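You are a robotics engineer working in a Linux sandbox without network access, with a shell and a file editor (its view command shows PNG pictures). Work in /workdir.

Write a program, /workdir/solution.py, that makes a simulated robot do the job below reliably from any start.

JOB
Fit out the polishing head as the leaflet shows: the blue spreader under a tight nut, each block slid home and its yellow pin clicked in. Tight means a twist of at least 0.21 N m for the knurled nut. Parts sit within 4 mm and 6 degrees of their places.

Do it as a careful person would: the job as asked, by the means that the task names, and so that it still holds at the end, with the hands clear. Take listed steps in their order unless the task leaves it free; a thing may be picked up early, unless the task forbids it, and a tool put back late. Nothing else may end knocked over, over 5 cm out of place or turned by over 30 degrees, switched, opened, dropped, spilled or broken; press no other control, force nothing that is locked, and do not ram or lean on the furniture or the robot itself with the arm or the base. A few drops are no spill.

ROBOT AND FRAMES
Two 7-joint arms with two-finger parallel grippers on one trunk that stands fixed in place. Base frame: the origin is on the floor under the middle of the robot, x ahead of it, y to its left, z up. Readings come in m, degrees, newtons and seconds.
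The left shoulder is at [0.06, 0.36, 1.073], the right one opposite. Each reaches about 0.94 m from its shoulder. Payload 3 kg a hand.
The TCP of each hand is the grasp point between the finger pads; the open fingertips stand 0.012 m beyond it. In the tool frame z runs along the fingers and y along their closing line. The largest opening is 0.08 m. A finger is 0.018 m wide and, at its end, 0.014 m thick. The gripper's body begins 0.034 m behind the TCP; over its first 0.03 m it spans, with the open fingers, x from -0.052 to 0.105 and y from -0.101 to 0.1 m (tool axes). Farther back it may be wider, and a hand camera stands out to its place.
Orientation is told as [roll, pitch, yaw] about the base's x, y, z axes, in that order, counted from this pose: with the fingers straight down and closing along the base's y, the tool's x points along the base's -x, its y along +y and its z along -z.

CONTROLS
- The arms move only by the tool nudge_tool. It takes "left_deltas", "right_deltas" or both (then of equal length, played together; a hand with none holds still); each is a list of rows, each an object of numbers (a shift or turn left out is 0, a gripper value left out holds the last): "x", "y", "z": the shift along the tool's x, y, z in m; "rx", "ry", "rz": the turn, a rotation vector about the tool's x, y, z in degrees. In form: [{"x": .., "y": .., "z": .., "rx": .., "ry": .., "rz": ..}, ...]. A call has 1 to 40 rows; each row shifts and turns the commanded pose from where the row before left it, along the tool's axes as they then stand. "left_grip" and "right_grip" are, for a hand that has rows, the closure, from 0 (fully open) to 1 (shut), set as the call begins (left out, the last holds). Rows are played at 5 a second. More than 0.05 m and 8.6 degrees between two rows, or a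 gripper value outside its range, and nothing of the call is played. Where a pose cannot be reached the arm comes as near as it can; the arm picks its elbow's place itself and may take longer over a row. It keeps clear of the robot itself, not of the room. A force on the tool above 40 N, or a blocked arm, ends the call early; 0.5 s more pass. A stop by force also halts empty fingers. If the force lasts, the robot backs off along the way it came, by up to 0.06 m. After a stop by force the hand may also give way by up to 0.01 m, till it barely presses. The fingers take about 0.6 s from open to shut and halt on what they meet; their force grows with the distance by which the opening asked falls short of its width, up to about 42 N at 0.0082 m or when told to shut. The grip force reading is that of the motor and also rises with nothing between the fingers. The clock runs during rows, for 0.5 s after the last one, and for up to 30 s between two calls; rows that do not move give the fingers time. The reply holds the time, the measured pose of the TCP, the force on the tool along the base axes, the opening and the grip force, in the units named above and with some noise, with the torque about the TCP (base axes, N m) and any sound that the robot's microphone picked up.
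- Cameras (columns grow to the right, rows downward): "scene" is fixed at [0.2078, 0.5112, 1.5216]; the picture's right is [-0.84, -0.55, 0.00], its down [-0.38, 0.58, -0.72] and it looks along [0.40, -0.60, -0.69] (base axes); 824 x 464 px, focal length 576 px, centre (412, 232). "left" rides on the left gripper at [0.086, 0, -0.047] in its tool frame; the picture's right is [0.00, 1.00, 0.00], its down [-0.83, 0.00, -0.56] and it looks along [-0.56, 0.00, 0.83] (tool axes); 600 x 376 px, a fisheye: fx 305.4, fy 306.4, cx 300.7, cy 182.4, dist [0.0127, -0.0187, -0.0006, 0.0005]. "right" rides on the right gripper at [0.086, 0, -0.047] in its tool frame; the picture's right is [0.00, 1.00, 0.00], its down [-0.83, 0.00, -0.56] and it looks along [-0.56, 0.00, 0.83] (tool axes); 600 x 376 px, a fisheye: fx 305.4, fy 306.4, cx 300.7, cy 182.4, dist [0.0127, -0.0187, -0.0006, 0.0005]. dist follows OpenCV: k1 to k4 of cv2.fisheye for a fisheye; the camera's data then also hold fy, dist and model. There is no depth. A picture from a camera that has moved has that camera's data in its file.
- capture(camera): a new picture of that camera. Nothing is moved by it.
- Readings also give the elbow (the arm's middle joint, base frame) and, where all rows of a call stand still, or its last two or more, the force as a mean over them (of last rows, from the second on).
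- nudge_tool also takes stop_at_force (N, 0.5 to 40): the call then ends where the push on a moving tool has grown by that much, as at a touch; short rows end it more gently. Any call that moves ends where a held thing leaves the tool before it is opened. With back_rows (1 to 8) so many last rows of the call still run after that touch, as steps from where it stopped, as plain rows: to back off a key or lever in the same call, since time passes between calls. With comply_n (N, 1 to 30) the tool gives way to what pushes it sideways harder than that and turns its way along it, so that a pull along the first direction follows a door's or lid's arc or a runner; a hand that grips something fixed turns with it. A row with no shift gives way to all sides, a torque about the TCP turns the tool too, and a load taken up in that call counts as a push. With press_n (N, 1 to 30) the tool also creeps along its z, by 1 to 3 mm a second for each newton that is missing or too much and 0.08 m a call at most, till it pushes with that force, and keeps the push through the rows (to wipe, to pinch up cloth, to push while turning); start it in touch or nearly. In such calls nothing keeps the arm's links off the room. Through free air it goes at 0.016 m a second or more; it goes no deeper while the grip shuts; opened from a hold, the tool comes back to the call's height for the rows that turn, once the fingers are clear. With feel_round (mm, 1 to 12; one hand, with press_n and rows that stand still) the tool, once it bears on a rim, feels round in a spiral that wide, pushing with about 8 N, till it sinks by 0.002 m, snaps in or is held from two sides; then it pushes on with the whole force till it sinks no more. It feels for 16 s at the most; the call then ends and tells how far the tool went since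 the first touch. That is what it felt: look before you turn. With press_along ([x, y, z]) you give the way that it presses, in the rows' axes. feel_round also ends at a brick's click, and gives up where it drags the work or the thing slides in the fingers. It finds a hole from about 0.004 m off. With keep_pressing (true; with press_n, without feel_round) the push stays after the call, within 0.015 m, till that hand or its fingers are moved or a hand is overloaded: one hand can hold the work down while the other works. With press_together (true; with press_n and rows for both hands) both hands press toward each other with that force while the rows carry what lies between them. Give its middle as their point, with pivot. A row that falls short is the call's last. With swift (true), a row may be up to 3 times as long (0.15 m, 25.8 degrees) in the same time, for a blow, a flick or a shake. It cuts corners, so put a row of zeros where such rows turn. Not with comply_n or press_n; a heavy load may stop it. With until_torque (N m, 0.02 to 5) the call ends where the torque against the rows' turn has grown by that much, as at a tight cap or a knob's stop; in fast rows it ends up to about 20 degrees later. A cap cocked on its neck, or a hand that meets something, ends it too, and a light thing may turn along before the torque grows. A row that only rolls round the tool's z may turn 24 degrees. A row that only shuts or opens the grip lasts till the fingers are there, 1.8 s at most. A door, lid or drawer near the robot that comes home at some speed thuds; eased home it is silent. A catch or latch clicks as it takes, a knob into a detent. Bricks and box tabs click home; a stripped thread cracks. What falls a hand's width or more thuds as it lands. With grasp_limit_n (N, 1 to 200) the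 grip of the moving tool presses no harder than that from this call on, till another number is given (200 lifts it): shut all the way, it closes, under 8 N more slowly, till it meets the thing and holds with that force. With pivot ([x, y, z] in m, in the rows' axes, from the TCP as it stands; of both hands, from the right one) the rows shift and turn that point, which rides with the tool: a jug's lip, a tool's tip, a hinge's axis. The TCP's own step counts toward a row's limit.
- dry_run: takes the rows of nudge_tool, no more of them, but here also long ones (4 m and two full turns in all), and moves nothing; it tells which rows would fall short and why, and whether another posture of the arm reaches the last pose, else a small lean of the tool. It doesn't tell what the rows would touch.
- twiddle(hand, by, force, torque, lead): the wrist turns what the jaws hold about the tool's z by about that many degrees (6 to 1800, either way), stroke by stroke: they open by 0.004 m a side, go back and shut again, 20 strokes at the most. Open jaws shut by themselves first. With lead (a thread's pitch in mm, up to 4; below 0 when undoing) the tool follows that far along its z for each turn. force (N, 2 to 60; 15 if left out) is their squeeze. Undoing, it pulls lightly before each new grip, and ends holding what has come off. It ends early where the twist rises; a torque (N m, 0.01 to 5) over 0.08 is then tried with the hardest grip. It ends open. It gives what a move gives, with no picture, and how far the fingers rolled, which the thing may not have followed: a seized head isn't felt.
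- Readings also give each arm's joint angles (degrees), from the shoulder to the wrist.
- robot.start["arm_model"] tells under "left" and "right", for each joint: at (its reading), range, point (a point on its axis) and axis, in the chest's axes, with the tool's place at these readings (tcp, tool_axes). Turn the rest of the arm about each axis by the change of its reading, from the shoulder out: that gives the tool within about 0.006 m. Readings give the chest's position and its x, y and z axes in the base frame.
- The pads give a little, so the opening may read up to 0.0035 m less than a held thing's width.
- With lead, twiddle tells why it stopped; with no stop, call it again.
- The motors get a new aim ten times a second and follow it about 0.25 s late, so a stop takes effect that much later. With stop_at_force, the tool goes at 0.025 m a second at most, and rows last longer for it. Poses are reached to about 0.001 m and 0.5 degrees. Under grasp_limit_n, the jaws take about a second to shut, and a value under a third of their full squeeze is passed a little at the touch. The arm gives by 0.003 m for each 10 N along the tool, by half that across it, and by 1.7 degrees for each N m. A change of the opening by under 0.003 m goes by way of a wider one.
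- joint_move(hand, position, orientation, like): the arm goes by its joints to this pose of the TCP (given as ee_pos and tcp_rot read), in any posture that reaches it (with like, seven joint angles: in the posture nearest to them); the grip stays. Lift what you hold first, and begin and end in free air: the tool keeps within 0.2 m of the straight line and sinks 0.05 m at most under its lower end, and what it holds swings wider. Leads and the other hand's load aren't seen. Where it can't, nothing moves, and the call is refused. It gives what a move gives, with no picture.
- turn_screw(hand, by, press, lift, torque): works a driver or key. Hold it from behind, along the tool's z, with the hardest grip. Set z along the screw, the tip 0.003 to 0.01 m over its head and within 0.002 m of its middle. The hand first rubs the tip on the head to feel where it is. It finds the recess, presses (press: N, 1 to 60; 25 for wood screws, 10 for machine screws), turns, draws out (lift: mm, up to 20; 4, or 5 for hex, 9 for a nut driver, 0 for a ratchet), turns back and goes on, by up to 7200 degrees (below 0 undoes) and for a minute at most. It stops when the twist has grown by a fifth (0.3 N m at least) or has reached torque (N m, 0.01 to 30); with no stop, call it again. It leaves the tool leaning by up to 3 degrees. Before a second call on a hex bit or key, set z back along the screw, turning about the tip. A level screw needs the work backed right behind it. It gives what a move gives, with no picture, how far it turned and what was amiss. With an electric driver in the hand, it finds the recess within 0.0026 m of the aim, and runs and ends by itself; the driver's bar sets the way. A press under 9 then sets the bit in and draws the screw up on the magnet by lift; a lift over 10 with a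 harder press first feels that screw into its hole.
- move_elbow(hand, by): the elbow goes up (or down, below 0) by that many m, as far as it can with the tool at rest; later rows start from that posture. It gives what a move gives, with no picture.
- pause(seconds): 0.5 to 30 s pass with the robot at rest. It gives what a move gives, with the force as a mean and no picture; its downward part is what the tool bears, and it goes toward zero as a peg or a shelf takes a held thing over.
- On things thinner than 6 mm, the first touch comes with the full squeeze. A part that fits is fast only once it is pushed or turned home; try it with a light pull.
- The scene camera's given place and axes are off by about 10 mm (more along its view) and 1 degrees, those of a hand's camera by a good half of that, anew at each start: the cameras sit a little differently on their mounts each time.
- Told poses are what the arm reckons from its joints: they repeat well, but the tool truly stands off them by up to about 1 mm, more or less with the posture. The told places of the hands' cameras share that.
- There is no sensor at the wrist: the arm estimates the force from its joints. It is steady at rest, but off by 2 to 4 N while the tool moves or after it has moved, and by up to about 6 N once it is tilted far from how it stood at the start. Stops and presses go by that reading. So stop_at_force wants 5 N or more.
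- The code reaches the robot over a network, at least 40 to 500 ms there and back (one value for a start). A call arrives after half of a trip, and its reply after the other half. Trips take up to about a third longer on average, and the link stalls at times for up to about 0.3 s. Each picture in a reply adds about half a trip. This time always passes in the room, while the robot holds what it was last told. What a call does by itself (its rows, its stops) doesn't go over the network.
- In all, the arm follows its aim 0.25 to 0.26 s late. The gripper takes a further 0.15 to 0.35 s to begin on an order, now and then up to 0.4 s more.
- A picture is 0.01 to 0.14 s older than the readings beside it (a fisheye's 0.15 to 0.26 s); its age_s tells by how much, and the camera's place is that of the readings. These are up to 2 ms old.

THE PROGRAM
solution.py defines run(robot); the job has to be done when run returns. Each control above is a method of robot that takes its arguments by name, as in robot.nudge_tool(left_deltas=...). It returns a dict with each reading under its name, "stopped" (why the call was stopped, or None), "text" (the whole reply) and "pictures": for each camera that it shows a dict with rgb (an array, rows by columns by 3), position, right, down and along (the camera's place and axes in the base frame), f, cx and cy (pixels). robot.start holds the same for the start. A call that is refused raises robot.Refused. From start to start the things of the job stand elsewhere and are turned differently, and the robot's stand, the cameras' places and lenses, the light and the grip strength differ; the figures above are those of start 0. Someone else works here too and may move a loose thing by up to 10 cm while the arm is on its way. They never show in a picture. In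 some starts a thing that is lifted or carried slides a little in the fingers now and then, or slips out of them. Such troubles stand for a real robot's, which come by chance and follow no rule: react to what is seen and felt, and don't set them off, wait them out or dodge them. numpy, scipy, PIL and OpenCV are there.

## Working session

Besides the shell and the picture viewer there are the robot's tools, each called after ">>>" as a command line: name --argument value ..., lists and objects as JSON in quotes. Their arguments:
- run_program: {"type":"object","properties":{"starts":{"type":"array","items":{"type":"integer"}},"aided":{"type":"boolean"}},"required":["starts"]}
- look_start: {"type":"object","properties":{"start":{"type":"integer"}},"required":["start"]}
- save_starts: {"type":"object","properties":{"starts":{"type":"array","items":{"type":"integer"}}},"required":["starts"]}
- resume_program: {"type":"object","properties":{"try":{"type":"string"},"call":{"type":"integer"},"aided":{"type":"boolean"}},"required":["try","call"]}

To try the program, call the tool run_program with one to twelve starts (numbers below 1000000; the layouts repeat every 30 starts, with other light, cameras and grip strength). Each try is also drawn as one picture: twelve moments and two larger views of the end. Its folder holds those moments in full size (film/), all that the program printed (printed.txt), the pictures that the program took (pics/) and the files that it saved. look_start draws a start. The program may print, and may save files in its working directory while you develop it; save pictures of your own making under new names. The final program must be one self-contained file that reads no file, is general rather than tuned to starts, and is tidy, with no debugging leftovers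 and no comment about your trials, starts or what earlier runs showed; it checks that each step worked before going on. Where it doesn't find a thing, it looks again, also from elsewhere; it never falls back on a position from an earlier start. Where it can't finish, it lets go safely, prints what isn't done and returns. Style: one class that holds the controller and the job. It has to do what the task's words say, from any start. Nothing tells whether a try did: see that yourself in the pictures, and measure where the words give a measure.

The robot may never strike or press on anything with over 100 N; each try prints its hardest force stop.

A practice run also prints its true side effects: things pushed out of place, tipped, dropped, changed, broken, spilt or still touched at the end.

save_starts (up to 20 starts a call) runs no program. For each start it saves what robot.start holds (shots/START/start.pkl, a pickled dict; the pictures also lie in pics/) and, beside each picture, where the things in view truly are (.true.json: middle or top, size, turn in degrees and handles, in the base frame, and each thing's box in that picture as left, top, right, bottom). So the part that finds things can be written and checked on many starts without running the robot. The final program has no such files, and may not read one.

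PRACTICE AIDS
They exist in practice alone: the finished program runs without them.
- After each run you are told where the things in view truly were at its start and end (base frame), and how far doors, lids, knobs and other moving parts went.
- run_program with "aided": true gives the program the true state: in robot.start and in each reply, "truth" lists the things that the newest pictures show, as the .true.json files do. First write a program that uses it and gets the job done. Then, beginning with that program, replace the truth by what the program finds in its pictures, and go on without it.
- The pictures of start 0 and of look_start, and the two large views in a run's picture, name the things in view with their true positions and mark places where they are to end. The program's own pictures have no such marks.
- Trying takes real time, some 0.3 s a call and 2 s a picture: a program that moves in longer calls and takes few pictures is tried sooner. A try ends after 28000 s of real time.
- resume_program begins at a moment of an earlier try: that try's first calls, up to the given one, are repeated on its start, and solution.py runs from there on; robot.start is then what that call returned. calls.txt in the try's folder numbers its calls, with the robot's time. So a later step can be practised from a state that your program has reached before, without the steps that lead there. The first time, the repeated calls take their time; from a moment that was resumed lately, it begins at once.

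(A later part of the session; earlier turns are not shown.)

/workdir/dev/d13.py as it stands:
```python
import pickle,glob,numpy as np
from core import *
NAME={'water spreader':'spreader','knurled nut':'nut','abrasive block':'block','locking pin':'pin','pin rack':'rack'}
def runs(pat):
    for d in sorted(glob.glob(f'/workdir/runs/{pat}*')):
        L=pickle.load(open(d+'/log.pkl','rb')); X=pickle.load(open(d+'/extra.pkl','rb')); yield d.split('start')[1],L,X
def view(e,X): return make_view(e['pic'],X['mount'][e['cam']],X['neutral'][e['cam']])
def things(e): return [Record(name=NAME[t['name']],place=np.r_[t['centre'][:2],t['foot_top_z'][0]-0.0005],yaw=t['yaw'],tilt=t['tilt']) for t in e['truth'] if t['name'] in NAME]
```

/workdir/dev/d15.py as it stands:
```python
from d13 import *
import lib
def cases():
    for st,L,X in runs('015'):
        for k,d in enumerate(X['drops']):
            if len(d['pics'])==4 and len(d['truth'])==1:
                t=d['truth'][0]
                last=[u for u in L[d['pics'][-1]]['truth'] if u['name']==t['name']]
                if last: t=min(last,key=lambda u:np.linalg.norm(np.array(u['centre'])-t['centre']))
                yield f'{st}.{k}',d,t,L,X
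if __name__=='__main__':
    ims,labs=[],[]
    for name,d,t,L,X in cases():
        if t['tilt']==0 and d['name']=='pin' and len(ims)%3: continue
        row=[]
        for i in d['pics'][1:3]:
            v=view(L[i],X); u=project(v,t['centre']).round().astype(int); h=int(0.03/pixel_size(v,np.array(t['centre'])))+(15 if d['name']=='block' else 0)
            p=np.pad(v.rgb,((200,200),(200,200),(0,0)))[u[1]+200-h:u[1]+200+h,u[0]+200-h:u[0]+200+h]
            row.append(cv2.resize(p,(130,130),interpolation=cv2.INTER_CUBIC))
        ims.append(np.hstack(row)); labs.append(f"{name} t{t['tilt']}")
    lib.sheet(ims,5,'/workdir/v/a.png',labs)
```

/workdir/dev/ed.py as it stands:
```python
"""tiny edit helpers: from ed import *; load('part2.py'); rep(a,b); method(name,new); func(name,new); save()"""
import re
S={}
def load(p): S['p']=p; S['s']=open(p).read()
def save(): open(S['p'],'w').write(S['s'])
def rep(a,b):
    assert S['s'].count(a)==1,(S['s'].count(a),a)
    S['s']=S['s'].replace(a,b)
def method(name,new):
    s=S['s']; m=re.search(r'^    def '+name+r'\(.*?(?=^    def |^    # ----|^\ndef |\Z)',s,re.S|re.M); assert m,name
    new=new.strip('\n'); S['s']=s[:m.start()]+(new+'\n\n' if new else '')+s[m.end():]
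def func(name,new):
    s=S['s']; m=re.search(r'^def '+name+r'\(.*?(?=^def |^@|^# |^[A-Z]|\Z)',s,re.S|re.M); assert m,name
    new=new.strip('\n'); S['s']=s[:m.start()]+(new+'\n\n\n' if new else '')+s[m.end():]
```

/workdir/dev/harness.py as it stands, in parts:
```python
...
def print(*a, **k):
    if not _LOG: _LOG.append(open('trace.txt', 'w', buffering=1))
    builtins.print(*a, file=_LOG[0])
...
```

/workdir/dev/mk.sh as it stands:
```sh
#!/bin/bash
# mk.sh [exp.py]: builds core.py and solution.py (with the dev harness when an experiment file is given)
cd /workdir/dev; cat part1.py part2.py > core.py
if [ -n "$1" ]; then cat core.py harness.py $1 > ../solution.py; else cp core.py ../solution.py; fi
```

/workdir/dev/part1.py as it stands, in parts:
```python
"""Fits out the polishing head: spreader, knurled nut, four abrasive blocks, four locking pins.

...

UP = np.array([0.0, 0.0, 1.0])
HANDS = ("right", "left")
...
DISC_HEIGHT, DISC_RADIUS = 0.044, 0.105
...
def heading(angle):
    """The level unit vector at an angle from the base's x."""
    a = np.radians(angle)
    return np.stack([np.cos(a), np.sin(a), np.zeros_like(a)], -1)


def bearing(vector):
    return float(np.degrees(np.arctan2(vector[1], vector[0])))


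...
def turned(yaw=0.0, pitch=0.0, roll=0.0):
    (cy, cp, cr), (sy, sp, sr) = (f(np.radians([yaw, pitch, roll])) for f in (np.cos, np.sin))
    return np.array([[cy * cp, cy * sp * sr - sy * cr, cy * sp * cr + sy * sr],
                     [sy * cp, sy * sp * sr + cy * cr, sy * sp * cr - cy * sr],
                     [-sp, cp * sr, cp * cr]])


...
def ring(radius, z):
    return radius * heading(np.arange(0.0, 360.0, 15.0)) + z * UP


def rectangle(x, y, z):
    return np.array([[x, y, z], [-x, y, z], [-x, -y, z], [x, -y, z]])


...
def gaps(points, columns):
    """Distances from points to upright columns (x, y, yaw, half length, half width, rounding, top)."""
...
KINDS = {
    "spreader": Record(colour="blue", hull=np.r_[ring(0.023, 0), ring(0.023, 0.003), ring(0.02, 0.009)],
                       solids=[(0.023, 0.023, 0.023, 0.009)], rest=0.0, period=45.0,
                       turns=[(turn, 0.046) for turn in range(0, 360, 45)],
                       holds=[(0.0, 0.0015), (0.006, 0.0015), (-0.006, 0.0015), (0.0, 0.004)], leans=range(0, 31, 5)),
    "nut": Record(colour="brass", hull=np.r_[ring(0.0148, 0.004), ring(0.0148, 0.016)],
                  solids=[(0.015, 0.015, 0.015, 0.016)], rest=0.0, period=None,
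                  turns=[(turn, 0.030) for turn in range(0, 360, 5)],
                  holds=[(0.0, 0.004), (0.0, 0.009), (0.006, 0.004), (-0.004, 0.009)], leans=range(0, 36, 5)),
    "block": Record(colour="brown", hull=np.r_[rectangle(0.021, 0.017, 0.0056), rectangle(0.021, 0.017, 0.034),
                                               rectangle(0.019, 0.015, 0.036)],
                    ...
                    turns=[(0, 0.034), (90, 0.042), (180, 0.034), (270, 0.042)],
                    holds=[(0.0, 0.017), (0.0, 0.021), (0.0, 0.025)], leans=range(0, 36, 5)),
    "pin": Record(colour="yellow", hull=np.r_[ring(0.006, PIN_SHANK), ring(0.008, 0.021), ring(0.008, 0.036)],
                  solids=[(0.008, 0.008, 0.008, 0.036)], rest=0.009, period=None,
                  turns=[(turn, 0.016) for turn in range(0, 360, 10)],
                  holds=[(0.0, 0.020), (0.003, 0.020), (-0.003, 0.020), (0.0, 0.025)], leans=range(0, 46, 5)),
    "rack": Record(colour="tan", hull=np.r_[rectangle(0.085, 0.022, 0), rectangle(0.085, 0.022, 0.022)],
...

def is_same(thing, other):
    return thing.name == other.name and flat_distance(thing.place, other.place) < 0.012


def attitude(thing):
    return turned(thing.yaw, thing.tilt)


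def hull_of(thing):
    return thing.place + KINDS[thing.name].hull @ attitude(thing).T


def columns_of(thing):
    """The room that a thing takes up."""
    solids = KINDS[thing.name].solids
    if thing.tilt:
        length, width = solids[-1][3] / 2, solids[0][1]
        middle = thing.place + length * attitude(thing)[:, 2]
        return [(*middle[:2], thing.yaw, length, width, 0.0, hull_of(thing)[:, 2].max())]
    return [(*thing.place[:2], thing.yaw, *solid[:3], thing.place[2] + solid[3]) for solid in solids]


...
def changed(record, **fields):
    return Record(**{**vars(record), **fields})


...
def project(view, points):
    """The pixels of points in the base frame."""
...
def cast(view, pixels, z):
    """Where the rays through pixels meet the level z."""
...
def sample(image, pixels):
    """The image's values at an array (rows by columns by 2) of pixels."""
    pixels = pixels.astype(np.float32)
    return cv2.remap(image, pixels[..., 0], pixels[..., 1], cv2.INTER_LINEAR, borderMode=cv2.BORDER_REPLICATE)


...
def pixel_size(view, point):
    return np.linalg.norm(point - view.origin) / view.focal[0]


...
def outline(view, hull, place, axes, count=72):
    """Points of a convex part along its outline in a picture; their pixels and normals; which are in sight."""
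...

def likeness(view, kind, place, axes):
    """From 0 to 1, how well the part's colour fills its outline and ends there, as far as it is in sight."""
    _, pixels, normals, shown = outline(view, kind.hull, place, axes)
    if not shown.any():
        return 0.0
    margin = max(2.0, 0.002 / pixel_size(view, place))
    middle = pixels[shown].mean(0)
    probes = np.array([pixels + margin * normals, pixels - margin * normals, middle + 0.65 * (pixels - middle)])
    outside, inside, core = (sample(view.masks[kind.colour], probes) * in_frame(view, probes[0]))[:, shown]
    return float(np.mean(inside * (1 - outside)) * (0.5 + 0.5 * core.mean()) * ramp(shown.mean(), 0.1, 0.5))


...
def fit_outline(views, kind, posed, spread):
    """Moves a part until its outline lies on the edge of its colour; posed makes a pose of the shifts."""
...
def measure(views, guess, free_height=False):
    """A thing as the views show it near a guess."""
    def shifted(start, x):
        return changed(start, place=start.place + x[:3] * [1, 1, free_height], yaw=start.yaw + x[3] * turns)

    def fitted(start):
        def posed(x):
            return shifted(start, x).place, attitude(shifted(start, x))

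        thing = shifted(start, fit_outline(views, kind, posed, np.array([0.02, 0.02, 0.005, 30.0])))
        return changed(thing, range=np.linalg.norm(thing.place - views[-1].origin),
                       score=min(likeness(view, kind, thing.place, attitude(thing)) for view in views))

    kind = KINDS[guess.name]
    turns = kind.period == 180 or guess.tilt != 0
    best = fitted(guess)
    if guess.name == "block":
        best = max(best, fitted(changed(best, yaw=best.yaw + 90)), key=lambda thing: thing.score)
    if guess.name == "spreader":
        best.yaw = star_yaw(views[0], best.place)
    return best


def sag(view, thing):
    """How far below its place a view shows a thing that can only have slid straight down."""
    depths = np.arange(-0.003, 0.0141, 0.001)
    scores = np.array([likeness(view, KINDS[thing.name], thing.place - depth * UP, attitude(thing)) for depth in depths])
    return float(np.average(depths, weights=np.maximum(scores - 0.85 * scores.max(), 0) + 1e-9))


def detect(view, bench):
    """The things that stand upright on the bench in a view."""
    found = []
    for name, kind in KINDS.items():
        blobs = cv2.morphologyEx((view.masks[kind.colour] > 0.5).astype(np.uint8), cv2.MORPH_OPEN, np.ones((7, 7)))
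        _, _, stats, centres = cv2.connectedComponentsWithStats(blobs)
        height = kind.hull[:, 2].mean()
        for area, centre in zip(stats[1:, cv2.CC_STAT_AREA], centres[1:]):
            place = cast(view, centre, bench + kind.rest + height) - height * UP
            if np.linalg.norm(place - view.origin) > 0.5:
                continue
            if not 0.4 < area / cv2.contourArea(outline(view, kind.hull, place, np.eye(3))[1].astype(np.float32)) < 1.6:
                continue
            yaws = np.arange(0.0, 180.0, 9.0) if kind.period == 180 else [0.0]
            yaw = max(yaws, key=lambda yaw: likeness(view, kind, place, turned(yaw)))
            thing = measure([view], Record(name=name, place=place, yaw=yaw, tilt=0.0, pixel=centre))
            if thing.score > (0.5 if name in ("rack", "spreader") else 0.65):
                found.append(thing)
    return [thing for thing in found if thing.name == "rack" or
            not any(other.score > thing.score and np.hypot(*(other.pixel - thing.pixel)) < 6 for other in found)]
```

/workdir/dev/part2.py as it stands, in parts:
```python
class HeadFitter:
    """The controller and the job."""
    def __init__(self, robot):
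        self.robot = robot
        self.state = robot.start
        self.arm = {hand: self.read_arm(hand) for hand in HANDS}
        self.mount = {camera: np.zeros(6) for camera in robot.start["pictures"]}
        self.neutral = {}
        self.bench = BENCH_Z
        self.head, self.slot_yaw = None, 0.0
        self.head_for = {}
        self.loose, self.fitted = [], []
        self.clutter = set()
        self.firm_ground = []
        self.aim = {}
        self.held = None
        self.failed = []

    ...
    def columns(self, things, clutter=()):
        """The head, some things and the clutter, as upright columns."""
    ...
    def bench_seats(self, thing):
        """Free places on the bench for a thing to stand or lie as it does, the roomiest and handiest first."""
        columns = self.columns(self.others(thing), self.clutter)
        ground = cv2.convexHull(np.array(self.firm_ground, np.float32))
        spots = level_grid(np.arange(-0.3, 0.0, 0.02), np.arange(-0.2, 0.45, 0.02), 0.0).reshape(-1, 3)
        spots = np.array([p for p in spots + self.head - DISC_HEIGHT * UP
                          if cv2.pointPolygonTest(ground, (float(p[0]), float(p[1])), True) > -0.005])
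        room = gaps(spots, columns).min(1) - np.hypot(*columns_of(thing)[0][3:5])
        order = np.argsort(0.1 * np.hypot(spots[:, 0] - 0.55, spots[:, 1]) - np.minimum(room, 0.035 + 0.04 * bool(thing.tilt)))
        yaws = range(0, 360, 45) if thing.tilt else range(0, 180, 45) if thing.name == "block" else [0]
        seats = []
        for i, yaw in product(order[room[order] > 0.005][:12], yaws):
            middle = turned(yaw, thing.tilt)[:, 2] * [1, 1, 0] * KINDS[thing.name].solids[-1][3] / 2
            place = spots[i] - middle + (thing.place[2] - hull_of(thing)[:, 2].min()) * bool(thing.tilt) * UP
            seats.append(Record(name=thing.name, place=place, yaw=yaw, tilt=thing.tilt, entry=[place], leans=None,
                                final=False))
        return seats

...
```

View /workdir/v/a.png

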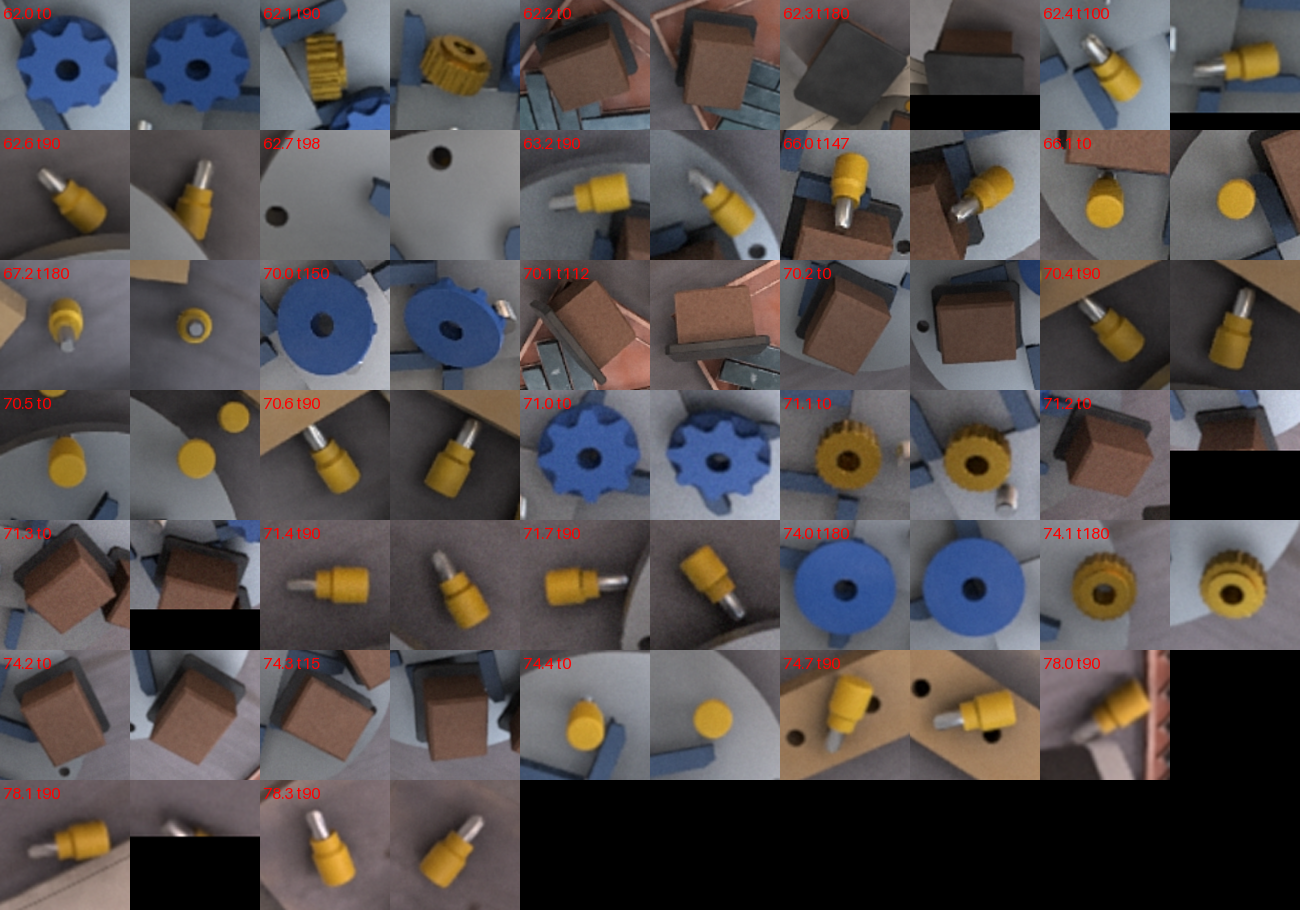

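```bash
cd /workdir/dev; python - <<'EOF'
from ed import *
load('part1.py')
rep('''def is_same(thing, other):''','''def part(name, place, yaw=0.0, tilt=0.0, spin=0.0, **more):
    """A thing that is spun about its own axis, then tilted towards its yaw."""
    return Record(name=name, place=place, yaw=yaw, tilt=tilt, spin=spin, **more)


def is_same(thing, other):''')
func('attitude','''
def attitude(thing):
    return turned(thing.yaw, thing.tilt) @ turned(thing.spin)
''')
func('columns_of','''
def middle_of(thing):
    return hull_of(thing).mean(0)


def extent_of(thing):
    """The lowest and the highest corner of the box around a thing, against its place and yaw."""
    corners = [rectangle(length, width, z) for length, width, _, top in KINDS[thing.name].solids for z in (0.0, top)]
    corners = np.concatenate(corners) @ attitude(changed(thing, yaw=0.0)).T
    return corners.min(0), corners.max(0)


def columns_of(thing):
    """The room that a thing takes up."""
    if thing.tilt:
        low, high = extent_of(thing)
        middle = thing.place + turned(thing.yaw) @ (low + high) / 2
        return [(*middle[:2], thing.yaw, *(high - low)[:2] / 2, 0.0, thing.place[2] + high[2])]
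    return [(*thing.place[:2], thing.yaw, *solid[:3], thing.place[2] + solid[3]) for solid in KINDS[thing.name].solids]
''')
rep("thing = measure([view], Record(name=name, place=place, yaw=yaw, tilt=0.0, pixel=centre))","thing = measure([view], part(name, place, yaw, pixel=centre))")
rep('''def likeness(view, kind, place, axes):''','''def likeness(view, kind, place, axes, margin=0.002):''')
rep('''    margin = max(2.0, 0.002 / pixel_size(view, place))''','''    margin *= max(1000.0, 1 / pixel_size(view, place))''')
rep('''def sag(view, thing):''','''def traces(view, name, known, bench):
    """Where a part may lie: the patches of its colour that no known thing accounts for, the likeliest first."""
    kind = KINDS[name]
    mask = (view.masks[kind.colour] > 0.5).astype(np.uint8)
    for thing in known:
        if thing.name == name or {thing.name, name} == {"nut", "pin"} or (thing.name, name) == ("rack", "nut"):
            _, pixels, normals, _ = outline(view, KINDS[thing.name].hull, thing.place, attitude(thing))
            cv2.fillConvexPoly(mask, np.round(pixels + 3 * normals).astype(np.int32), 0)
    _, _, stats, centres = cv2.connectedComponentsWithStats(cv2.morphologyEx(mask, cv2.MORPH_OPEN, np.ones((7, 7))))
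    found = []
    for area, centre in zip(stats[1:, cv2.CC_STAT_AREA], centres[1:]):
        ray = np.array([cast(view, centre, z) for z in bench + np.arange(0.1, 0.0, -0.002)])
        spot = ray[np.argmax(np.r_[gaps(ray[:-1], view.blockers).min(1) < 0, True])]
        spot = cast(view, centre, spot[2] + 0.5 * np.ptp(kind.hull[:, 2]))
        size = area / cv2.contourArea(outline(view, kind.hull, spot, np.eye(3))[1].astype(np.float32))
        if 0.3 < size < 1.8 and np.linalg.norm(spot - view.origin) < 0.5:
            found.append((abs(np.log(size)), spot))
    return [spot for _, spot in sorted(found, key=lambda pair: pair[0])]


def locate(views, name, spot):
    """A part that lies anyhow on the first view's line of sight through a spot, as all views show it."""
    def rating(middle, axes, margin=0.002):
        scores = [likeness(view, kind, middle - axes @ centre, axes, margin) for view in views]
        return float(np.mean(sorted(scores)[-3:]))

    def fitted(middle, axes):
        def posed(x):
            turn = Rotation.from_rotvec(x[3:]).as_matrix() @ axes
            return middle + x[:3] - turn @ centre, turn

        place, turn = posed(fit_outline(views, kind, posed, np.array([0.02] * 3 + [0.5] * 3)))
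        return place + turn @ centre, turn

    def colour(point):
        probes = point + 0.6 * (kind.hull - centre)
        return sum(sample(view.masks[kind.colour], project(view, probes[None])).mean() for view in views)

    kind = KINDS[name]
    centre, pixel = kind.hull.mean(0), project(views[0], spot)
    line = np.array([cast(views[0], pixel, z) for z in spot[2] + np.arange(-0.05, 0.05, 0.002)])
    weights = np.array([colour(point) for point in line])
    middle = np.average(line, axis=0, weights=np.maximum(weights - 0.9 * weights.max(), 0) + 1e-9)
    fits = []
    for tilt, spin in product(range(0, 181, 45), (0, 90) if name == "block" else (0,)):
        starts = sorted((turned(yaw, tilt) @ turned(spin) for yaw in range(0, 360, 20)),
                        key=lambda axes: -rating(middle, axes))
        fits.append(fitted(middle, starts[0]))
    middle, axes = max(fits, key=lambda fit: rating(*fit, 0.001))
    flipped = fitted(middle, axes * [1, -1, -1])
    middle, axes = max((middle, axes), flipped, key=lambda fit: rating(*fit, 0.001))
    yaw, tilt = bearing(axes[:, 2]), float(np.degrees(np.arccos(axes[2, 2])))
    if tilt < (12 if name == "pin" else 25):
        yaw, tilt = bearing(axes[:, 0]), 0.0
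    spin = 90.0 * (name == "block" and abs(axes[:, 0] @ heading(yaw + 90)) > 0.7)
    thing = part(name, np.zeros(3), yaw, tilt, spin, score=rating(middle, axes), range=0.2)
    return changed(thing, place=middle - middle_of(thing))


def sag(view, thing):''')
save()
load('part2.py')
S['s']=S['s'].replace("Record(name=thing.name, place=place, yaw=yaw, tilt=thing.tilt, entry=[place], leans=None,\n                                final=False)","part(thing.name, place, yaw, thing.tilt, entry=[place], leans=None, final=False)")
save()
s=open('d13.py').read().replace("Record(name=NAME[t['name']],place=np.r_[t['centre'][:2],t['foot_top_z'][0]-0.0005],yaw=t['yaw'],tilt=t['tilt'])","part(NAME[t['name']],np.r_[t['centre'][:2],t['foot_top_z'][0]-0.0005],t['yaw'],t['tilt'])"); open('d13.py','w').write(s)
EOF
./mk.sh exp2.py
cat > t30.py <<'EOF'
from d15 import *
import time,sys
TOP={'pin':.036,'nut':.016,'block':.036,'spreader':.009}
for name,d,t,L,X in cases():
    if len(sys.argv)>1 and name not in sys.argv[1:]: continue
    f=HeadFitter.__new__(HeadFitter); f.head=X['head']; f.slot_yaw=X['slot_yaw']; f.bench=f.head[2]-DISC_HEIGHT
    known=[Record(**{'spin':0.,**k}) for k in d['loose']+d['fitted']]
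    cols=f.columns(known); V=[changed(view(L[i],X),blockers=cols) for i in d['pics']]
    t0=time.time(); c=np.array(t['centre'])
    tr=traces(V[0],d['name'],known,f.bench)
    dist=[np.linalg.norm(s-c) for s in tr]
    out=f"{name} {d['name']:8} t{t['tilt']:3} traces {np.round(dist,3)}"
    if tr and min(dist)<0.05:
        th=locate(V,d['name'],tr[int(np.argmin(dist))])
        e=th.place+attitude(th)[:,2]*TOP[d['name']]/2-c
        out+=f" -> err {np.round(1000*e,1)} tilt {th.tilt:.0f} yaw {th.yaw:.0f}/{t['yaw']:.0f} spin {th.spin:.0f} s{th.score:.2f} {time.time()-t0:.1f}s"
    print(out,flush=True)
EOF
python t30.py
```

```text
62.0 spreader t  0 traces [0.003] -> err [-0.4  1.1 -4.7] tilt 179 yaw -62/8 spin 0 s0.87 0.9s
62.1 nut      t 90 traces [0.01] -> err [-0.9  2.2 -0. ] tilt 95 yaw -63/26 spin 0 s0.99 0.9s
62.2 block    t  0 traces [0.015] -> err [-1.   0.3  3.1] tilt 179 yaw -119/148 spin 90 s0.92 0.9s
62.3 block    t180 traces [0.171 0.423 0.217]
62.4 pin      t100 traces [0.008 0.066] -> err [-1.  -0.  -0.3] tilt 105 yaw 50/-6 spin 0 s0.89 0.8s
62.5 pin      t  0 traces [0.123 0.009 0.273 0.106] -> err [-0.3  0.7 16.7] tilt 174 yaw 29/35 spin 0 s1.00 0.8s
62.6 pin      t 90 traces [0.098 0.165 0.008 0.157] -> err [ 1.6  2.  -0.1] tilt 93 yaw 27/118 spin 0 s0.95 0.8s
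62.7 pin      t 98 traces [0.098 0.087 0.082 0.123]
63.0 pin      t  0 traces [0.008] -> err [ 0.8  0.4 17.7] tilt 176 yaw 56/-86 spin 0 s1.00 0.9s
63.1 pin      t  0 traces [0.132 0.007] -> err [1.1 1.1 0.3] tilt 0 yaw -2/-44 spin 0 s0.99 1.0s
63.2 pin      t 90 traces [0.084 0.009] -> err [  5.    4.8 -11.7] tilt 22 yaw 91/157 spin 0 s0.91 1.0s
63.3 pin      t  0 traces [0.006 0.073 0.131] -> err [ 0.1  0.8 17.5] tilt 173 yaw -21/-67 spin 0 s1.00 1.0s
66.0 pin      t147 traces [0.011 0.25 ] -> err [-3.8  2.3  1.7] tilt 163 yaw 107/33 spin 0 s0.85 1.0s
66.1 pin      t  0 traces [0.008 0.135] -> err [-0.7  0.9 16.5] tilt 175 yaw 14/-28 spin 0 s0.99 1.1s
66.2 pin      t  0 traces [0.134 0.008 0.1  ] -> err [-0.5  0.5 16.4] tilt 175 yaw 32/-154 spin 0 s1.00 1.0s
66.3 pin      t  0 traces [0.005 0.126 0.169] -> err [-0.5  1.6 -1.3] tilt 0 yaw 154/-67 spin 0 s0.99 0.8s
67.0 pin      t  0 traces [0.014 0.292] -> err [ 0.6  0.1 -1.7] tilt 0 yaw -106/133 spin 0 s1.00 1.1s
67.1 pin      t  0 traces [0.028 0.307] -> err [ 0.2 -0.5 18.4] tilt 178 yaw 60/-57 spin 0 s1.00 0.9s
67.2 pin      t180 traces [0.126 0.202]
70.0 spreader t150 traces [0.01] -> err [-1.2  0.1  0.3] tilt 152 yaw 63/-27 spin 0 s0.85 0.8s
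70.1 block    t112 traces [0.013] -> err [-1.3 -0.2 -0.2] tilt 111 yaw 155/66 spin 90 s0.57 1.3s
70.2 block    t  0 traces [0.013 0.262 0.268 0.25  0.302] -> err [-0.8  0.3  2.4] tilt 179 yaw -41/125 spin 0 s1.00 1.5s
70.3 pin      t  0 traces [0.005] -> err [ 0.1  0.2 -0.3] tilt 0 yaw 23/-109 spin 0 s1.00 0.8s
70.4 pin      t 90 traces [0.009 0.077] -> err [1.8 1.2 5.1] tilt 137 yaw 23/-71 spin 0 s0.96 0.8s
70.5 pin      t  0 traces [0.081 0.056 0.007] -> err [-0.5  0.6 16. ] tilt 174 yaw 9/-126 spin 0 s1.00 0.8s
70.6 pin      t 90 traces [0.008 0.046 0.122 0.13 ] -> err [ 2.2  1.6 -6.8] tilt 30 yaw 1/-86 spin 0 s0.85 0.8s
71.0 spreader t  0 traces [0.011] -> err [ 0.5  1.5 -5.2] tilt 176 yaw -8/-34 spin 0 s0.86 1.0s
71.1 nut      t  0 traces [0.005] -> err [0.3 0.8 3.8] tilt 172 yaw 102/114 spin 0 s1.00 0.9s
71.2 block    t  0 traces [0.06]
71.3 block    t  0 traces [0.03] -> err [ 24.   25.4 -12.9] tilt 90 yaw -52/100 spin 90 s0.39 1.5s
71.4 pin      t 90 traces [0.009 0.129] -> err [1.2 2.1 2.9] tilt 130 yaw 58/-32 spin 0 s0.93 0.8s
71.5 pin      t  0 traces [0.121 0.009 0.06 ] -> err [ 0.4  0.4 16.3] tilt 176 yaw 21/-16 spin 0 s0.99 0.8s
71.6 pin      t  0 traces [0.059 0.105 0.089 0.009] -> err [-0.5  0.6 16.9] tilt 174 yaw 14/-77 spin 0 s1.00 0.8s
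71.7 pin      t 90 traces [0.008 0.115 0.063 0.108 0.128] -> err [-2.4 -0.3  8.8] tilt 143 yaw -113/-34 spin 0 s0.93 0.7s
74.0 spreader t180 traces [0.002] -> err [ 0.1 -0.7  0.7] tilt 174 yaw 5/91 spin 0 s0.93 0.8s
74.1 nut      t180 traces [0.003] -> err [-0.8 -1.6  2.4] tilt 137 yaw 34/-6 spin 0 s1.00 0.8s
74.2 block    t  0 traces [0.021 0.28 ] -> err [ 0.1 -1.7  3.1] tilt 179 yaw -94/4 spin 90 s0.99 1.5s
74.3 block    t 15 traces [0.009 0.338 0.103 0.288] -> err [-0.7  0.2  2.9] tilt 164 yaw -53/31 spin 90 s0.99 1.5s
74.4 pin      t  0 traces [0.007] -> err [ 0.9 -0.8 16.6] tilt 177 yaw 67/-153 spin 0 s0.99 0.8s
74.5 pin      t  0 traces [0.007 0.089] -> err [-0.1 -1.2 16.5] tilt 175 yaw 26/-54 spin 0 s0.99 0.8s
74.6 pin      t  0 traces [0.005 0.113 0.104] -> err [ 0.4 -1.7 18.7] tilt 175 yaw 78/-122 spin 0 s1.00 0.7s
74.7 pin      t 90 traces [0.007 0.105 0.175] -> err [-0.8 -1.   3.3] tilt 119 yaw 123/-143 spin 0 s0.89 0.5s
78.0 pin      t 90 traces [0.01] -> err [-6.1 10.3  1.7] tilt 130 yaw 9/21 spin 0 s0.73 0.5s
78.1 pin      t 90 traces [0.009] -> err [-4.7  3.8  7.5] tilt 124 yaw 37/154 spin 0 s0.81 0.7s
78.2 pin      t  0 traces [0.008] -> err [-0.1  0.3 17.1] tilt 176 yaw 117/-137 spin 0 s0.99 1.2s
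78.3 pin      t 90 traces [0.009 0.215 0.396] -> err [ 0.5  0.6 -2.5] tilt 89 yaw -13/77 spin 0 s0.95 0.5s
```

```bash
cd /workdir/dev; python - <<'EOF'
from ed import *
load('part1.py')
func('locate','''
def locate(views, name, spot, bench):
    """A part that lies anyhow on the first view's line of sight through a spot, as all views show it."""
    def colour(point):
        probes = point + 0.6 * (kind.hull - kind.hull.mean(0))
        return sum(sample(view.masks[kind.colour], project(view, probes[None])).mean() for view in views)

    def centred(yaw, tilt, spin):
        return part(name, middle - middle_of(part(name, np.zeros(3), yaw, tilt, spin)), yaw, tilt, spin)

    def rating(thing, margin=0.002):
        return np.mean(sorted(likeness(view, kind, thing.place, attitude(thing), margin) for view in views)[-3:])

    def merit(thing):
        body = thing.place + np.r_[kind.hull, ring(0.004, 0.0), np.zeros((1, 3))] @ attitude(thing).T
        hanging = min(gaps(body, views[0].blockers).min(), body[:, 2].min() - bench)
        return rating(thing, 0.001) - 20 * max(abs(hanging) - 0.002, 0) - kind.tilts[thing.tilt]

    kind = KINDS[name]
    line = np.array([cast(views[0], project(views[0], spot), z) for z in spot[2] + np.arange(-0.05, 0.05, 0.002)])
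    weights = np.array([colour(point) for point in line])
    middle = np.average(line, axis=0, weights=np.maximum(weights - 0.9 * weights.max(), 0) + 1e-9)
    fits = []
    for tilt in kind.tilts:
        for spin in (0.0, 90.0) if name == "block" and tilt else (0.0,):
            first = max((centred(yaw, tilt, spin) for yaw in range(0, 360, 15)), key=rating)
            for start in (first, centred(first.yaw + 180, tilt, spin))[:2 if tilt % 180 else 1]:
                fits.append(measure(views, start, free_height=True))
    if DEBUG: print([(t.tilt, round(t.yaw), round(rating(t, 0.001), 2), round(merit(t), 2)) for t in fits])
    best = max(fits, key=merit)
    return changed(best, score=rating(best))
''')
rep('''UP = np.array([0.0, 0.0, 1.0])''','''DEBUG = False
UP = np.array([0.0, 0.0, 1.0])''')
rep('''holds=[(0.0, 0.0015), (0.006, 0.0015), (-0.006, 0.0015), (0.0, 0.004)], leans=range(0, 31, 5)),''','''holds=[(0.0, 0.0015), (0.006, 0.0015), (-0.006, 0.0015), (0.0, 0.004)],
                       leans=range(0, 31, 5), tilts={0: 0.0, 25: 0.08}),''')
rep('''holds=[(0.0, 0.004), (0.0, 0.009), (0.006, 0.004), (-0.004, 0.009)], leans=range(0, 36, 5)),''','''holds=[(0.0, 0.004), (0.0, 0.009), (0.006, 0.004), (-0.004, 0.009)],
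                  leans=range(0, 36, 5), tilts={0: 0.0, 35: 0.08, 90: 0.03}),''')
rep('''holds=[(0.0, 0.017), (0.0, 0.021), (0.0, 0.025)], leans=range(0, 36, 5)),''','''holds=[(0.0, 0.017), (0.0, 0.021), (0.0, 0.025)],
                    leans=range(0, 36, 5), tilts={0: 0.0, 30: 0.1, 103: 0.08}),''')
rep('''holds=[(0.0, 0.020), (0.003, 0.020), (-0.003, 0.020), (0.0, 0.025)], leans=range(0, 46, 5)),''','''holds=[(0.0, 0.022), (0.003, 0.022), (-0.003, 0.022), (0.0, 0.025)],
                  leans=range(0, 46, 5), tilts={0: 0.0, 45: 0.1, 90: 0.0, 135: 0.1, 180: 0.03}),''')
rep("    turns = kind.period == 180 or guess.tilt != 0","    turns = kind.period == 180 or guess.tilt % 180 != 0")
rep('''    if guess.name == "block":''','''    if guess.name == "block" and not guess.tilt:''')
rep('''    if guess.name == "spreader":''','''    if guess.name == "spreader" and not guess.tilt:''')
save()
EOF
./mk.sh exp2.py; sed -i 's/tr\[int(np.argmin(dist))\])$/tr[int(np.argmin(dist))],f.bench)/; s/^import time,sys/import time,sys,core\ncore.DEBUG=len(sys.argv)>1/' t30.py; python t30.py | cut -c1-200 | sed 's/traces \[[^]]*\]//'
```

```text
62.0 spreader t  0  -> err [-0.4  1.1  1.1] tilt 0 yaw 7/8 spin 0 s0.86 0.5s
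62.1 nut      t 90  -> err [-0.6  1.6 -0.4] tilt 90 yaw 298/26 spin 0 s0.96 0.8s
62.2 block    t  0  -> err [-1.1  0.3 -0.5] tilt 0 yaw 148/148 spin 0 s0.91 0.8s
62.3 block    t180 
62.4 pin      t100  -> err [-0.3 -0.3 -2.8] tilt 90 yaw 417/-6 spin 0 s0.85 1.1s
62.5 pin      t  0  -> err [ 0.7  0.9 -2.7] tilt 0 yaw 0/35 spin 0 s0.95 1.1s
62.6 pin      t 90  -> err [ 1.6  1.9 -0.4] tilt 90 yaw 26/118 spin 0 s0.95 1.2s
62.7 pin      t 98 
63.0 pin      t  0  -> err [ 1.   0.8 -1. ] tilt 0 yaw 0/-86 spin 0 s1.00 1.3s
63.1 pin      t  0  -> err [0.9 1.  0.4] tilt 0 yaw 0/-44 spin 0 s0.99 1.5s
63.2 pin      t 90  -> err [ 1.9 -0.3 -1.6] tilt 90 yaw 430/157 spin 0 s0.82 1.4s
63.3 pin      t  0  -> err [ 0.7  0.5 -1.1] tilt 0 yaw 0/-67 spin 0 s1.00 1.3s
66.0 pin      t147  -> err [-3.5  4.4 -3.5] tilt 180 yaw 0/33 spin 0 s0.74 1.4s
66.1 pin      t  0  -> err [-0.5  1.1 -1.9] tilt 0 yaw 0/-28 spin 0 s1.00 1.6s
66.2 pin      t  0  -> err [ 0.2  0.8 -2. ] tilt 0 yaw 0/-154 spin 0 s1.00 1.4s
66.3 pin      t  0  -> err [-1.   1.7 -0.9] tilt 0 yaw 0/-67 spin 0 s0.99 1.0s
67.0 pin      t  0  -> err [ 0.7 -0.1 -2. ] tilt 0 yaw 0/133 spin 0 s1.00 1.3s
67.1 pin      t  0  -> err [ 0.4 -0.3 -1.4] tilt 0 yaw 0/-57 spin 0 s1.00 1.1s
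67.2 pin      t180 
70.0 spreader t150  -> err [-1.8 -2.   4.4] tilt 25 yaw 243/-27 spin 0 s0.85 0.5s
70.1 block    t112  -> err [-2.6  0.4 -2.6] tilt 103 yaw 516/66 spin 90 s0.75 0.8s
70.2 block    t  0  -> err [-0.8  0.3 -1.2] tilt 0 yaw 125/125 spin 0 s1.00 1.1s
70.3 pin      t  0  -> err [-0.2  0.  -0.8] tilt 0 yaw 0/-109 spin 0 s0.99 1.0s
70.4 pin      t 90  -> err [-0.6  0.8 -1. ] tilt 90 yaw 378/-71 spin 0 s0.93 1.0s
70.5 pin      t  0  -> err [-0.2  0.7 -2.3] tilt 0 yaw 0/-126 spin 0 s1.00 1.0s
70.6 pin      t 90  -> err [-0.6  1.3 -1.6] tilt 90 yaw 364/-86 spin 0 s0.94 0.9s
71.0 spreader t  0  -> err [0.2 1.5 0.3] tilt 0 yaw 11/-34 spin 0 s0.85 0.5s
71.1 nut      t  0  -> err [ 0.3  1.1 -1.1] tilt 0 yaw 0/114 spin 0 s0.99 0.7s
71.2 block    t  0 
71.3 block    t  0  -> err [ 19.   11.  -14.4] tilt 0 yaw 54/100 spin 0 s0.26 1.1s
71.4 pin      t 90  -> err [ 1.   0.6 -2. ] tilt 90 yaw 421/-32 spin 0 s0.95 1.0s
71.5 pin      t  0  -> err [ 1.5 -0.3 -4.8] tilt 0 yaw 0/-16 spin 0 s0.85 1.0s
71.6 pin      t  0  -> err [ 0.4  0.1 -3. ] tilt 0 yaw 0/-77 spin 0 s0.88 1.0s
71.7 pin      t 90  -> err [ 0.2  0.9 -1.7] tilt 90 yaw 236/-34 spin 0 s0.96 0.9s
74.0 spreader t180  -> err [ 0.1 -0.7  6.7] tilt 0 yaw -14/91 spin 0 s0.92 0.4s
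74.1 nut      t180  -> err [ 0.7 -0.7 -2.9] tilt 0 yaw 0/-6 spin 0 s0.98 0.6s
74.2 block    t  0  -> err [ 0.1 -1.7 -0.5] tilt 0 yaw 4/4 spin 0 s0.99 1.1s
74.3 block    t 15  -> err [-1.   1.3 -2. ] tilt 0 yaw 33/31 spin 0 s0.69 1.1s
74.4 pin      t  0  -> err [ 1.5 -0.7 -3.2] tilt 0 yaw 0/-153 spin 0 s0.96 1.0s
74.5 pin      t  0  -> err [ 0.5 -1.4 -2.7] tilt 0 yaw 0/-54 spin 0 s0.96 1.0s
74.6 pin      t  0  -> err [ 0.6 -1.2 -2. ] tilt 0 yaw 0/-122 spin 0 s0.99 0.8s
74.7 pin      t 90  -> err [ 0.  -1.3 -0.3] tilt 90 yaw 487/-143 spin 0 s0.91 0.6s
78.0 pin      t 90  -> err [ 4.9  3.1 -3.6] tilt 90 yaw 473/21 spin 0 s0.55 0.5s
78.1 pin      t 90  -> err [ 1.4  0.  -1.8] tilt 90 yaw 429/154 spin 0 s0.82 0.7s
78.2 pin      t  0  -> err [-0.3  0.7 -2.7] tilt 0 yaw 0/-137 spin 0 s0.98 1.3s
78.3 pin      t 90  -> err [ 0.2  0.6 -2.1] tilt 90 yaw 347/77 spin 0 s0.96 0.5s
```

```bash
cd /workdir/dev; python - <<'EOF'
import re,glob,numpy as np,collections
R=collections.defaultdict(list)
for d in sorted(glob.glob('/workdir/runs/014_*')):
    tr=open(d+'/trace.txt').read()
    for m in re.finditer(r'< check = \(<seat (\w+) \[([^\]]*)\] s([\d.]+)>, \[([^\]]*)\], ([\d.]+)\)',tr):
        a=np.array(m[2].split(),float); b=np.array(m[4].split(),float)
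        R[m[1]].append((round(1000*np.linalg.norm(a-b),1),float(m[3]),round(float(m[5]),2)))
    print(d[-2:], 'snaps',tr.count("'snap'"),'press_pin',tr.count('> press_pin'), end='; ')
print()
for k,v in R.items(): print(k,sorted(v)[::-1][:8],'low score',sorted(v,key=lambda x:x[1])[:6])
EOF
grep -h -A12 '> fit_pin' ../runs/014_start46/trace.txt | tail -14 | cut -c1-330; grep -h -A9 '> press_pin' ../runs/014_start4[3]/trace.txt | head -12 | cut -c1-260
```

```text
31 snaps 4 press_pin 0; 34 snaps 4 press_pin 1; 42 snaps 4 press_pin 0; 43 snaps 4 press_pin 2; 45 snaps 4 press_pin 0; 46 snaps 4 press_pin 0; 47 snaps 3 press_pin 0; 54 snaps 4 press_pin 0; 56 snaps 4 press_pin 0; 69 snaps 0 press_pin 0; 
spreader [(np.float64(1.4), 0.98, 1.0), (np.float64(1.3), 0.88, 1.0), (np.float64(1.1), 0.88, 1.0), (np.float64(1.1), 0.86, 1.0), (np.float64(1.0), 0.92, 1.0), (np.float64(1.0), 0.87, 1.0), (np.float64(0.9), 0.87, 1.0), (np.float64(0.9), 0.86, 1.0)] low score [(np.float64(0.1), 0.84, 1.0), (np.float64(1.1), 0.86, 1.0), (np.float64(0.9), 0.86, 1.0), (np.float64(1.0), 0.87, 1.0), (np.float64(0.9), 0.87, 1.0), (np.float64(1.1), 0.88, 1.0)]
nut [(np.float64(0.7), 1.0, 1.0), (np.float64(0.5), 1.0, 1.0), (np.float64(0.5), 0.99, 1.0), (np.float64(0.4), 0.98, 1.0), (np.float64(0.3), 0.98, 1.0), (np.float64(0.2), 1.0, 1.0), (np.float64(0.2), 0.99, 1.0), (np.float64(0.2), 0.99, 1.0)] low score [(np.float64(0.4), 0.98, 1.0), (np.float64(0.3), 0.98, 1.0), (np.float64(0.2), 0.98, 1.0), (np.float64(0.2), 0.99, 1.0), (np.float64(0.5), 0.99, 1.0), (np.float64(0.2), 0.99, 1.0)]
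block [(np.float64(1.6), 0.89, 1.0), (np.float64(1.2), 1.0, 1.0), (np.float64(1.2), 0.99, 1.0), (np.float64(1.2), 0.99, 1.0), (np.float64(1.1), 0.99, 1.0), (np.float64(1.0), 1.0, 1.0), (np.float64(1.0), 0.99, 1.0), (np.float64(1.0), 0.99, 1.0)] low score [(np.float64(0.6), 0.69, 1.0), (np.float64(0.6), 0.82, 1.0), (np.float64(0.6), 0.82, 1.0), (np.float64(0.8), 0.83, 1.0), (np.float64(1.6), 0.89, 1.0), (np.float64(0.4), 0.92, 1.0)]
pin [(np.float64(2.4), 1.0, 1.0), (np.float64(2.4), 0.97, 1.0), (np.float64(2.1), 1.0, 1.0), (np.float64(1.9), 1.0, 1.0), (np.float64(1.5), 1.0, 1.0), (np.float64(1.5), 1.0, 1.0), (np.float64(1.4), 1.0, 1.0), (np.float64(1.4), 0.91, 1.0)] low score [(np.float64(0.5), 0.88, 1.0), (np.float64(1.3), 0.9, 1.0), (np.float64(0.6), 0.91, 1.0), (np.float64(1.4), 0.91, 1.0), (np.float64(0.6), 0.93, 1.0), (np.float64(0.8), 0.94, 1.0)]
--
> fit_pin <pin@[ 0.6218 -0.2675  0.7288] y0 t0 right lean0 hold 0.000,0.032 sw0.000 w0.016 cost1 yaws 10>45 seat [ 0.7296 -0.291   0.7508] final=True>
  [334] nudge r {deltas: 10} t570.3 [0.7294, -0.2908, 0.8121] [-0.3, 0.1, 45.1] F[-0.4, 1.6, -1.8] Tz0.03 w0.015 q[0, 42, 7, 98, -7, 41, -35] e[0.33, -0.35, 1.25]  
  [335] pause r {seconds: 0.5} t571.4 [0.7294, -0.2907, 0.8123] [-0.3, 0.1, 45.1] F[-0.9, 1.4, -2.2] Tz0.03 w0.015 q[0, 42, 7, 98, -7, 41, -35] e[0.33, -0.35, 1.25]  
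  [336] pic#66 right
    sag 0.0036
< head_error = [-0.0001  0.0002  0.    ]
  [337] nudge r {deltas: 2} t572.6 [0.7298, -0.2907, 0.8002] [-0.2, 0.1, 45.1] F[-2.7, 0.1, -1.6] Tz0.07 w0.015 q[0, 43, 7, 97, -7, 40, -35] e[0.34, -0.35, 1.25]  
< bring = ([ 0.7296 -0.2907  0.7831], 45.1187, 0.0000)
  [338] nudge r {deltas: 9, stop_at_force: 6.0} t575.0 [0.7292, -0.2903, 0.7882] [-0.2, 0.1, 45.1] F[-2.5, -0.5, -2.4] Tz0.03 w0.015 q[0, 44, 6, 97, -8, 39, -34] e[0.34, -0.35, 1.24] STOP:stopped in row 9 (right hand): the force on the tool changed by as much as was asked; the commanded pose now l 
  [339] nudge r {deltas: 5, press_n: 20.0, feel_round: 3.0} t582.5 [0.7291, -0.2905, 0.7823] [-0.7, -0.1, 45.0] F[-2.0, -0.3, -1.3] Tz0.13 w0.015 q[0, 45, 6, 97, -8, 38, -34] e[0.34, -0.35, 1.24] STOP:stopped in row 5 (right hand): it sank and bears again, or is held from two sides; the commanded pose is now t {'the right tool w
  [340] nudge r {deltas: 2, grip: 0.725} t583.9 [0.729, -0.2905, 0.7822] [-0.7, -0.1, 45.0] F[-1.8, -0.6, -2.5] Tz0.08 w0.022 q[0, 45, 6, 97, -8, 38, -34] e[0.34, -0.35, 1.24]  
  [341] nudge r {deltas: 5} t585.5 [0.7287, -0.2907, 0.8224] [-0.2, -0.1, 45.0] F[-3.5, 0.9, -0.7] Tz-0.01 w0.022 q[0, 40, 7, 98, -7, 42, -35] e[0.33, -0.35, 1.26]  
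  [342] pause r {seconds: 0.5} t586.5 [0.7287, -0.2907, 0.8222] [-0.2, -0.1, 45.0] F[-3.5, 1.4, -0.8] Tz-0.01 w0.022 q[0, 40, 7, 98, -7, 42, -35] e[0.33, -0.35, 1.26]  
> press_pin left
  [302] nudge l {deltas: 2, grip: 1.0} t540.2 [0.8666, 0.0497, 0.8302] [-0.2, 39.0, -150.4] F[-0.4, 0.4, 0.7] Tz-0.03 w0.0 q[27, 76, -5, 39, -38, 48, -101] e[0.35, 0.22, 1.07]  
  [303] nudge l {deltas: 3} t541.3 [0.8603, 0.0417, 0.8167] [-0.1, 40.0, -155.3] F[-1.5, 0.3, -1.0] Tz-0.2 w0.0 q[28, 73, -5, 47, -41, 41, -101] e[0.35, 0.21, 1.09]  
  [304] nudge l {deltas: 9, stop_at_force: 6.0} t543.9 [0.8606, 0.0412, 0.8069] [-0.1, 39.9, -155.3] F[-1.1, 0.2, 1.7] Tz0.03 w0.0 q[28, 75, -5, 45, -41, 41, -101] e[0.35, 0.21, 1.07] STOP:stopped in row 9 (left hand): the force on the tool changed by as much 
  [305] nudge l {deltas: 5, press_n: 20.0} t545.4 [0.8618, 0.0405, 0.8022] [0.0, 40.4, -155.2] F[-5.0, 3.0, 18.0] Tz-0.09 w0.0 q[28, 77, -6, 43, -41, 42, -101] e[0.35, 0.21, 1.07]  {'heard': 'snap'}
  [306] nudge l {deltas: 5} t547.0 [0.8613, 0.0415, 0.8297] [0.0, 39.9, -155.2] F[-1.6, 0.1, 0.4] Tz-0.14 w0.0 q[28, 72, -5, 48, -41, 42, -101] e[0.35, 0.21, 1.09]  
  [307] nudge l {deltas: 2, grip: 0.375} t548.4 [0.8612, 0.0414, 0.8297] [0.0, 39.9, -155.2] F[-1.4, 0.1, 0.6] Tz-0.1 w0.0502 q[28, 72, -5, 48, -41, 42, -101] e[0.35, 0.21, 1.09]  
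  [308] pause r {seconds: 0.5} t549.4 [0.3903, -0.3601, 1.0533] [-0.1, 0.0, 0.2] F[-0.7, 0.8, -1.0] Tz0.03 w0.0395 q[0, -39, 0, 157, 0, 62, 0] e[-0.07, -0.36, 1.37]  
  [309] pic#50 left
< head_error = [-0.0012  0.0002 -0.    ]
--
> press_pin right
```

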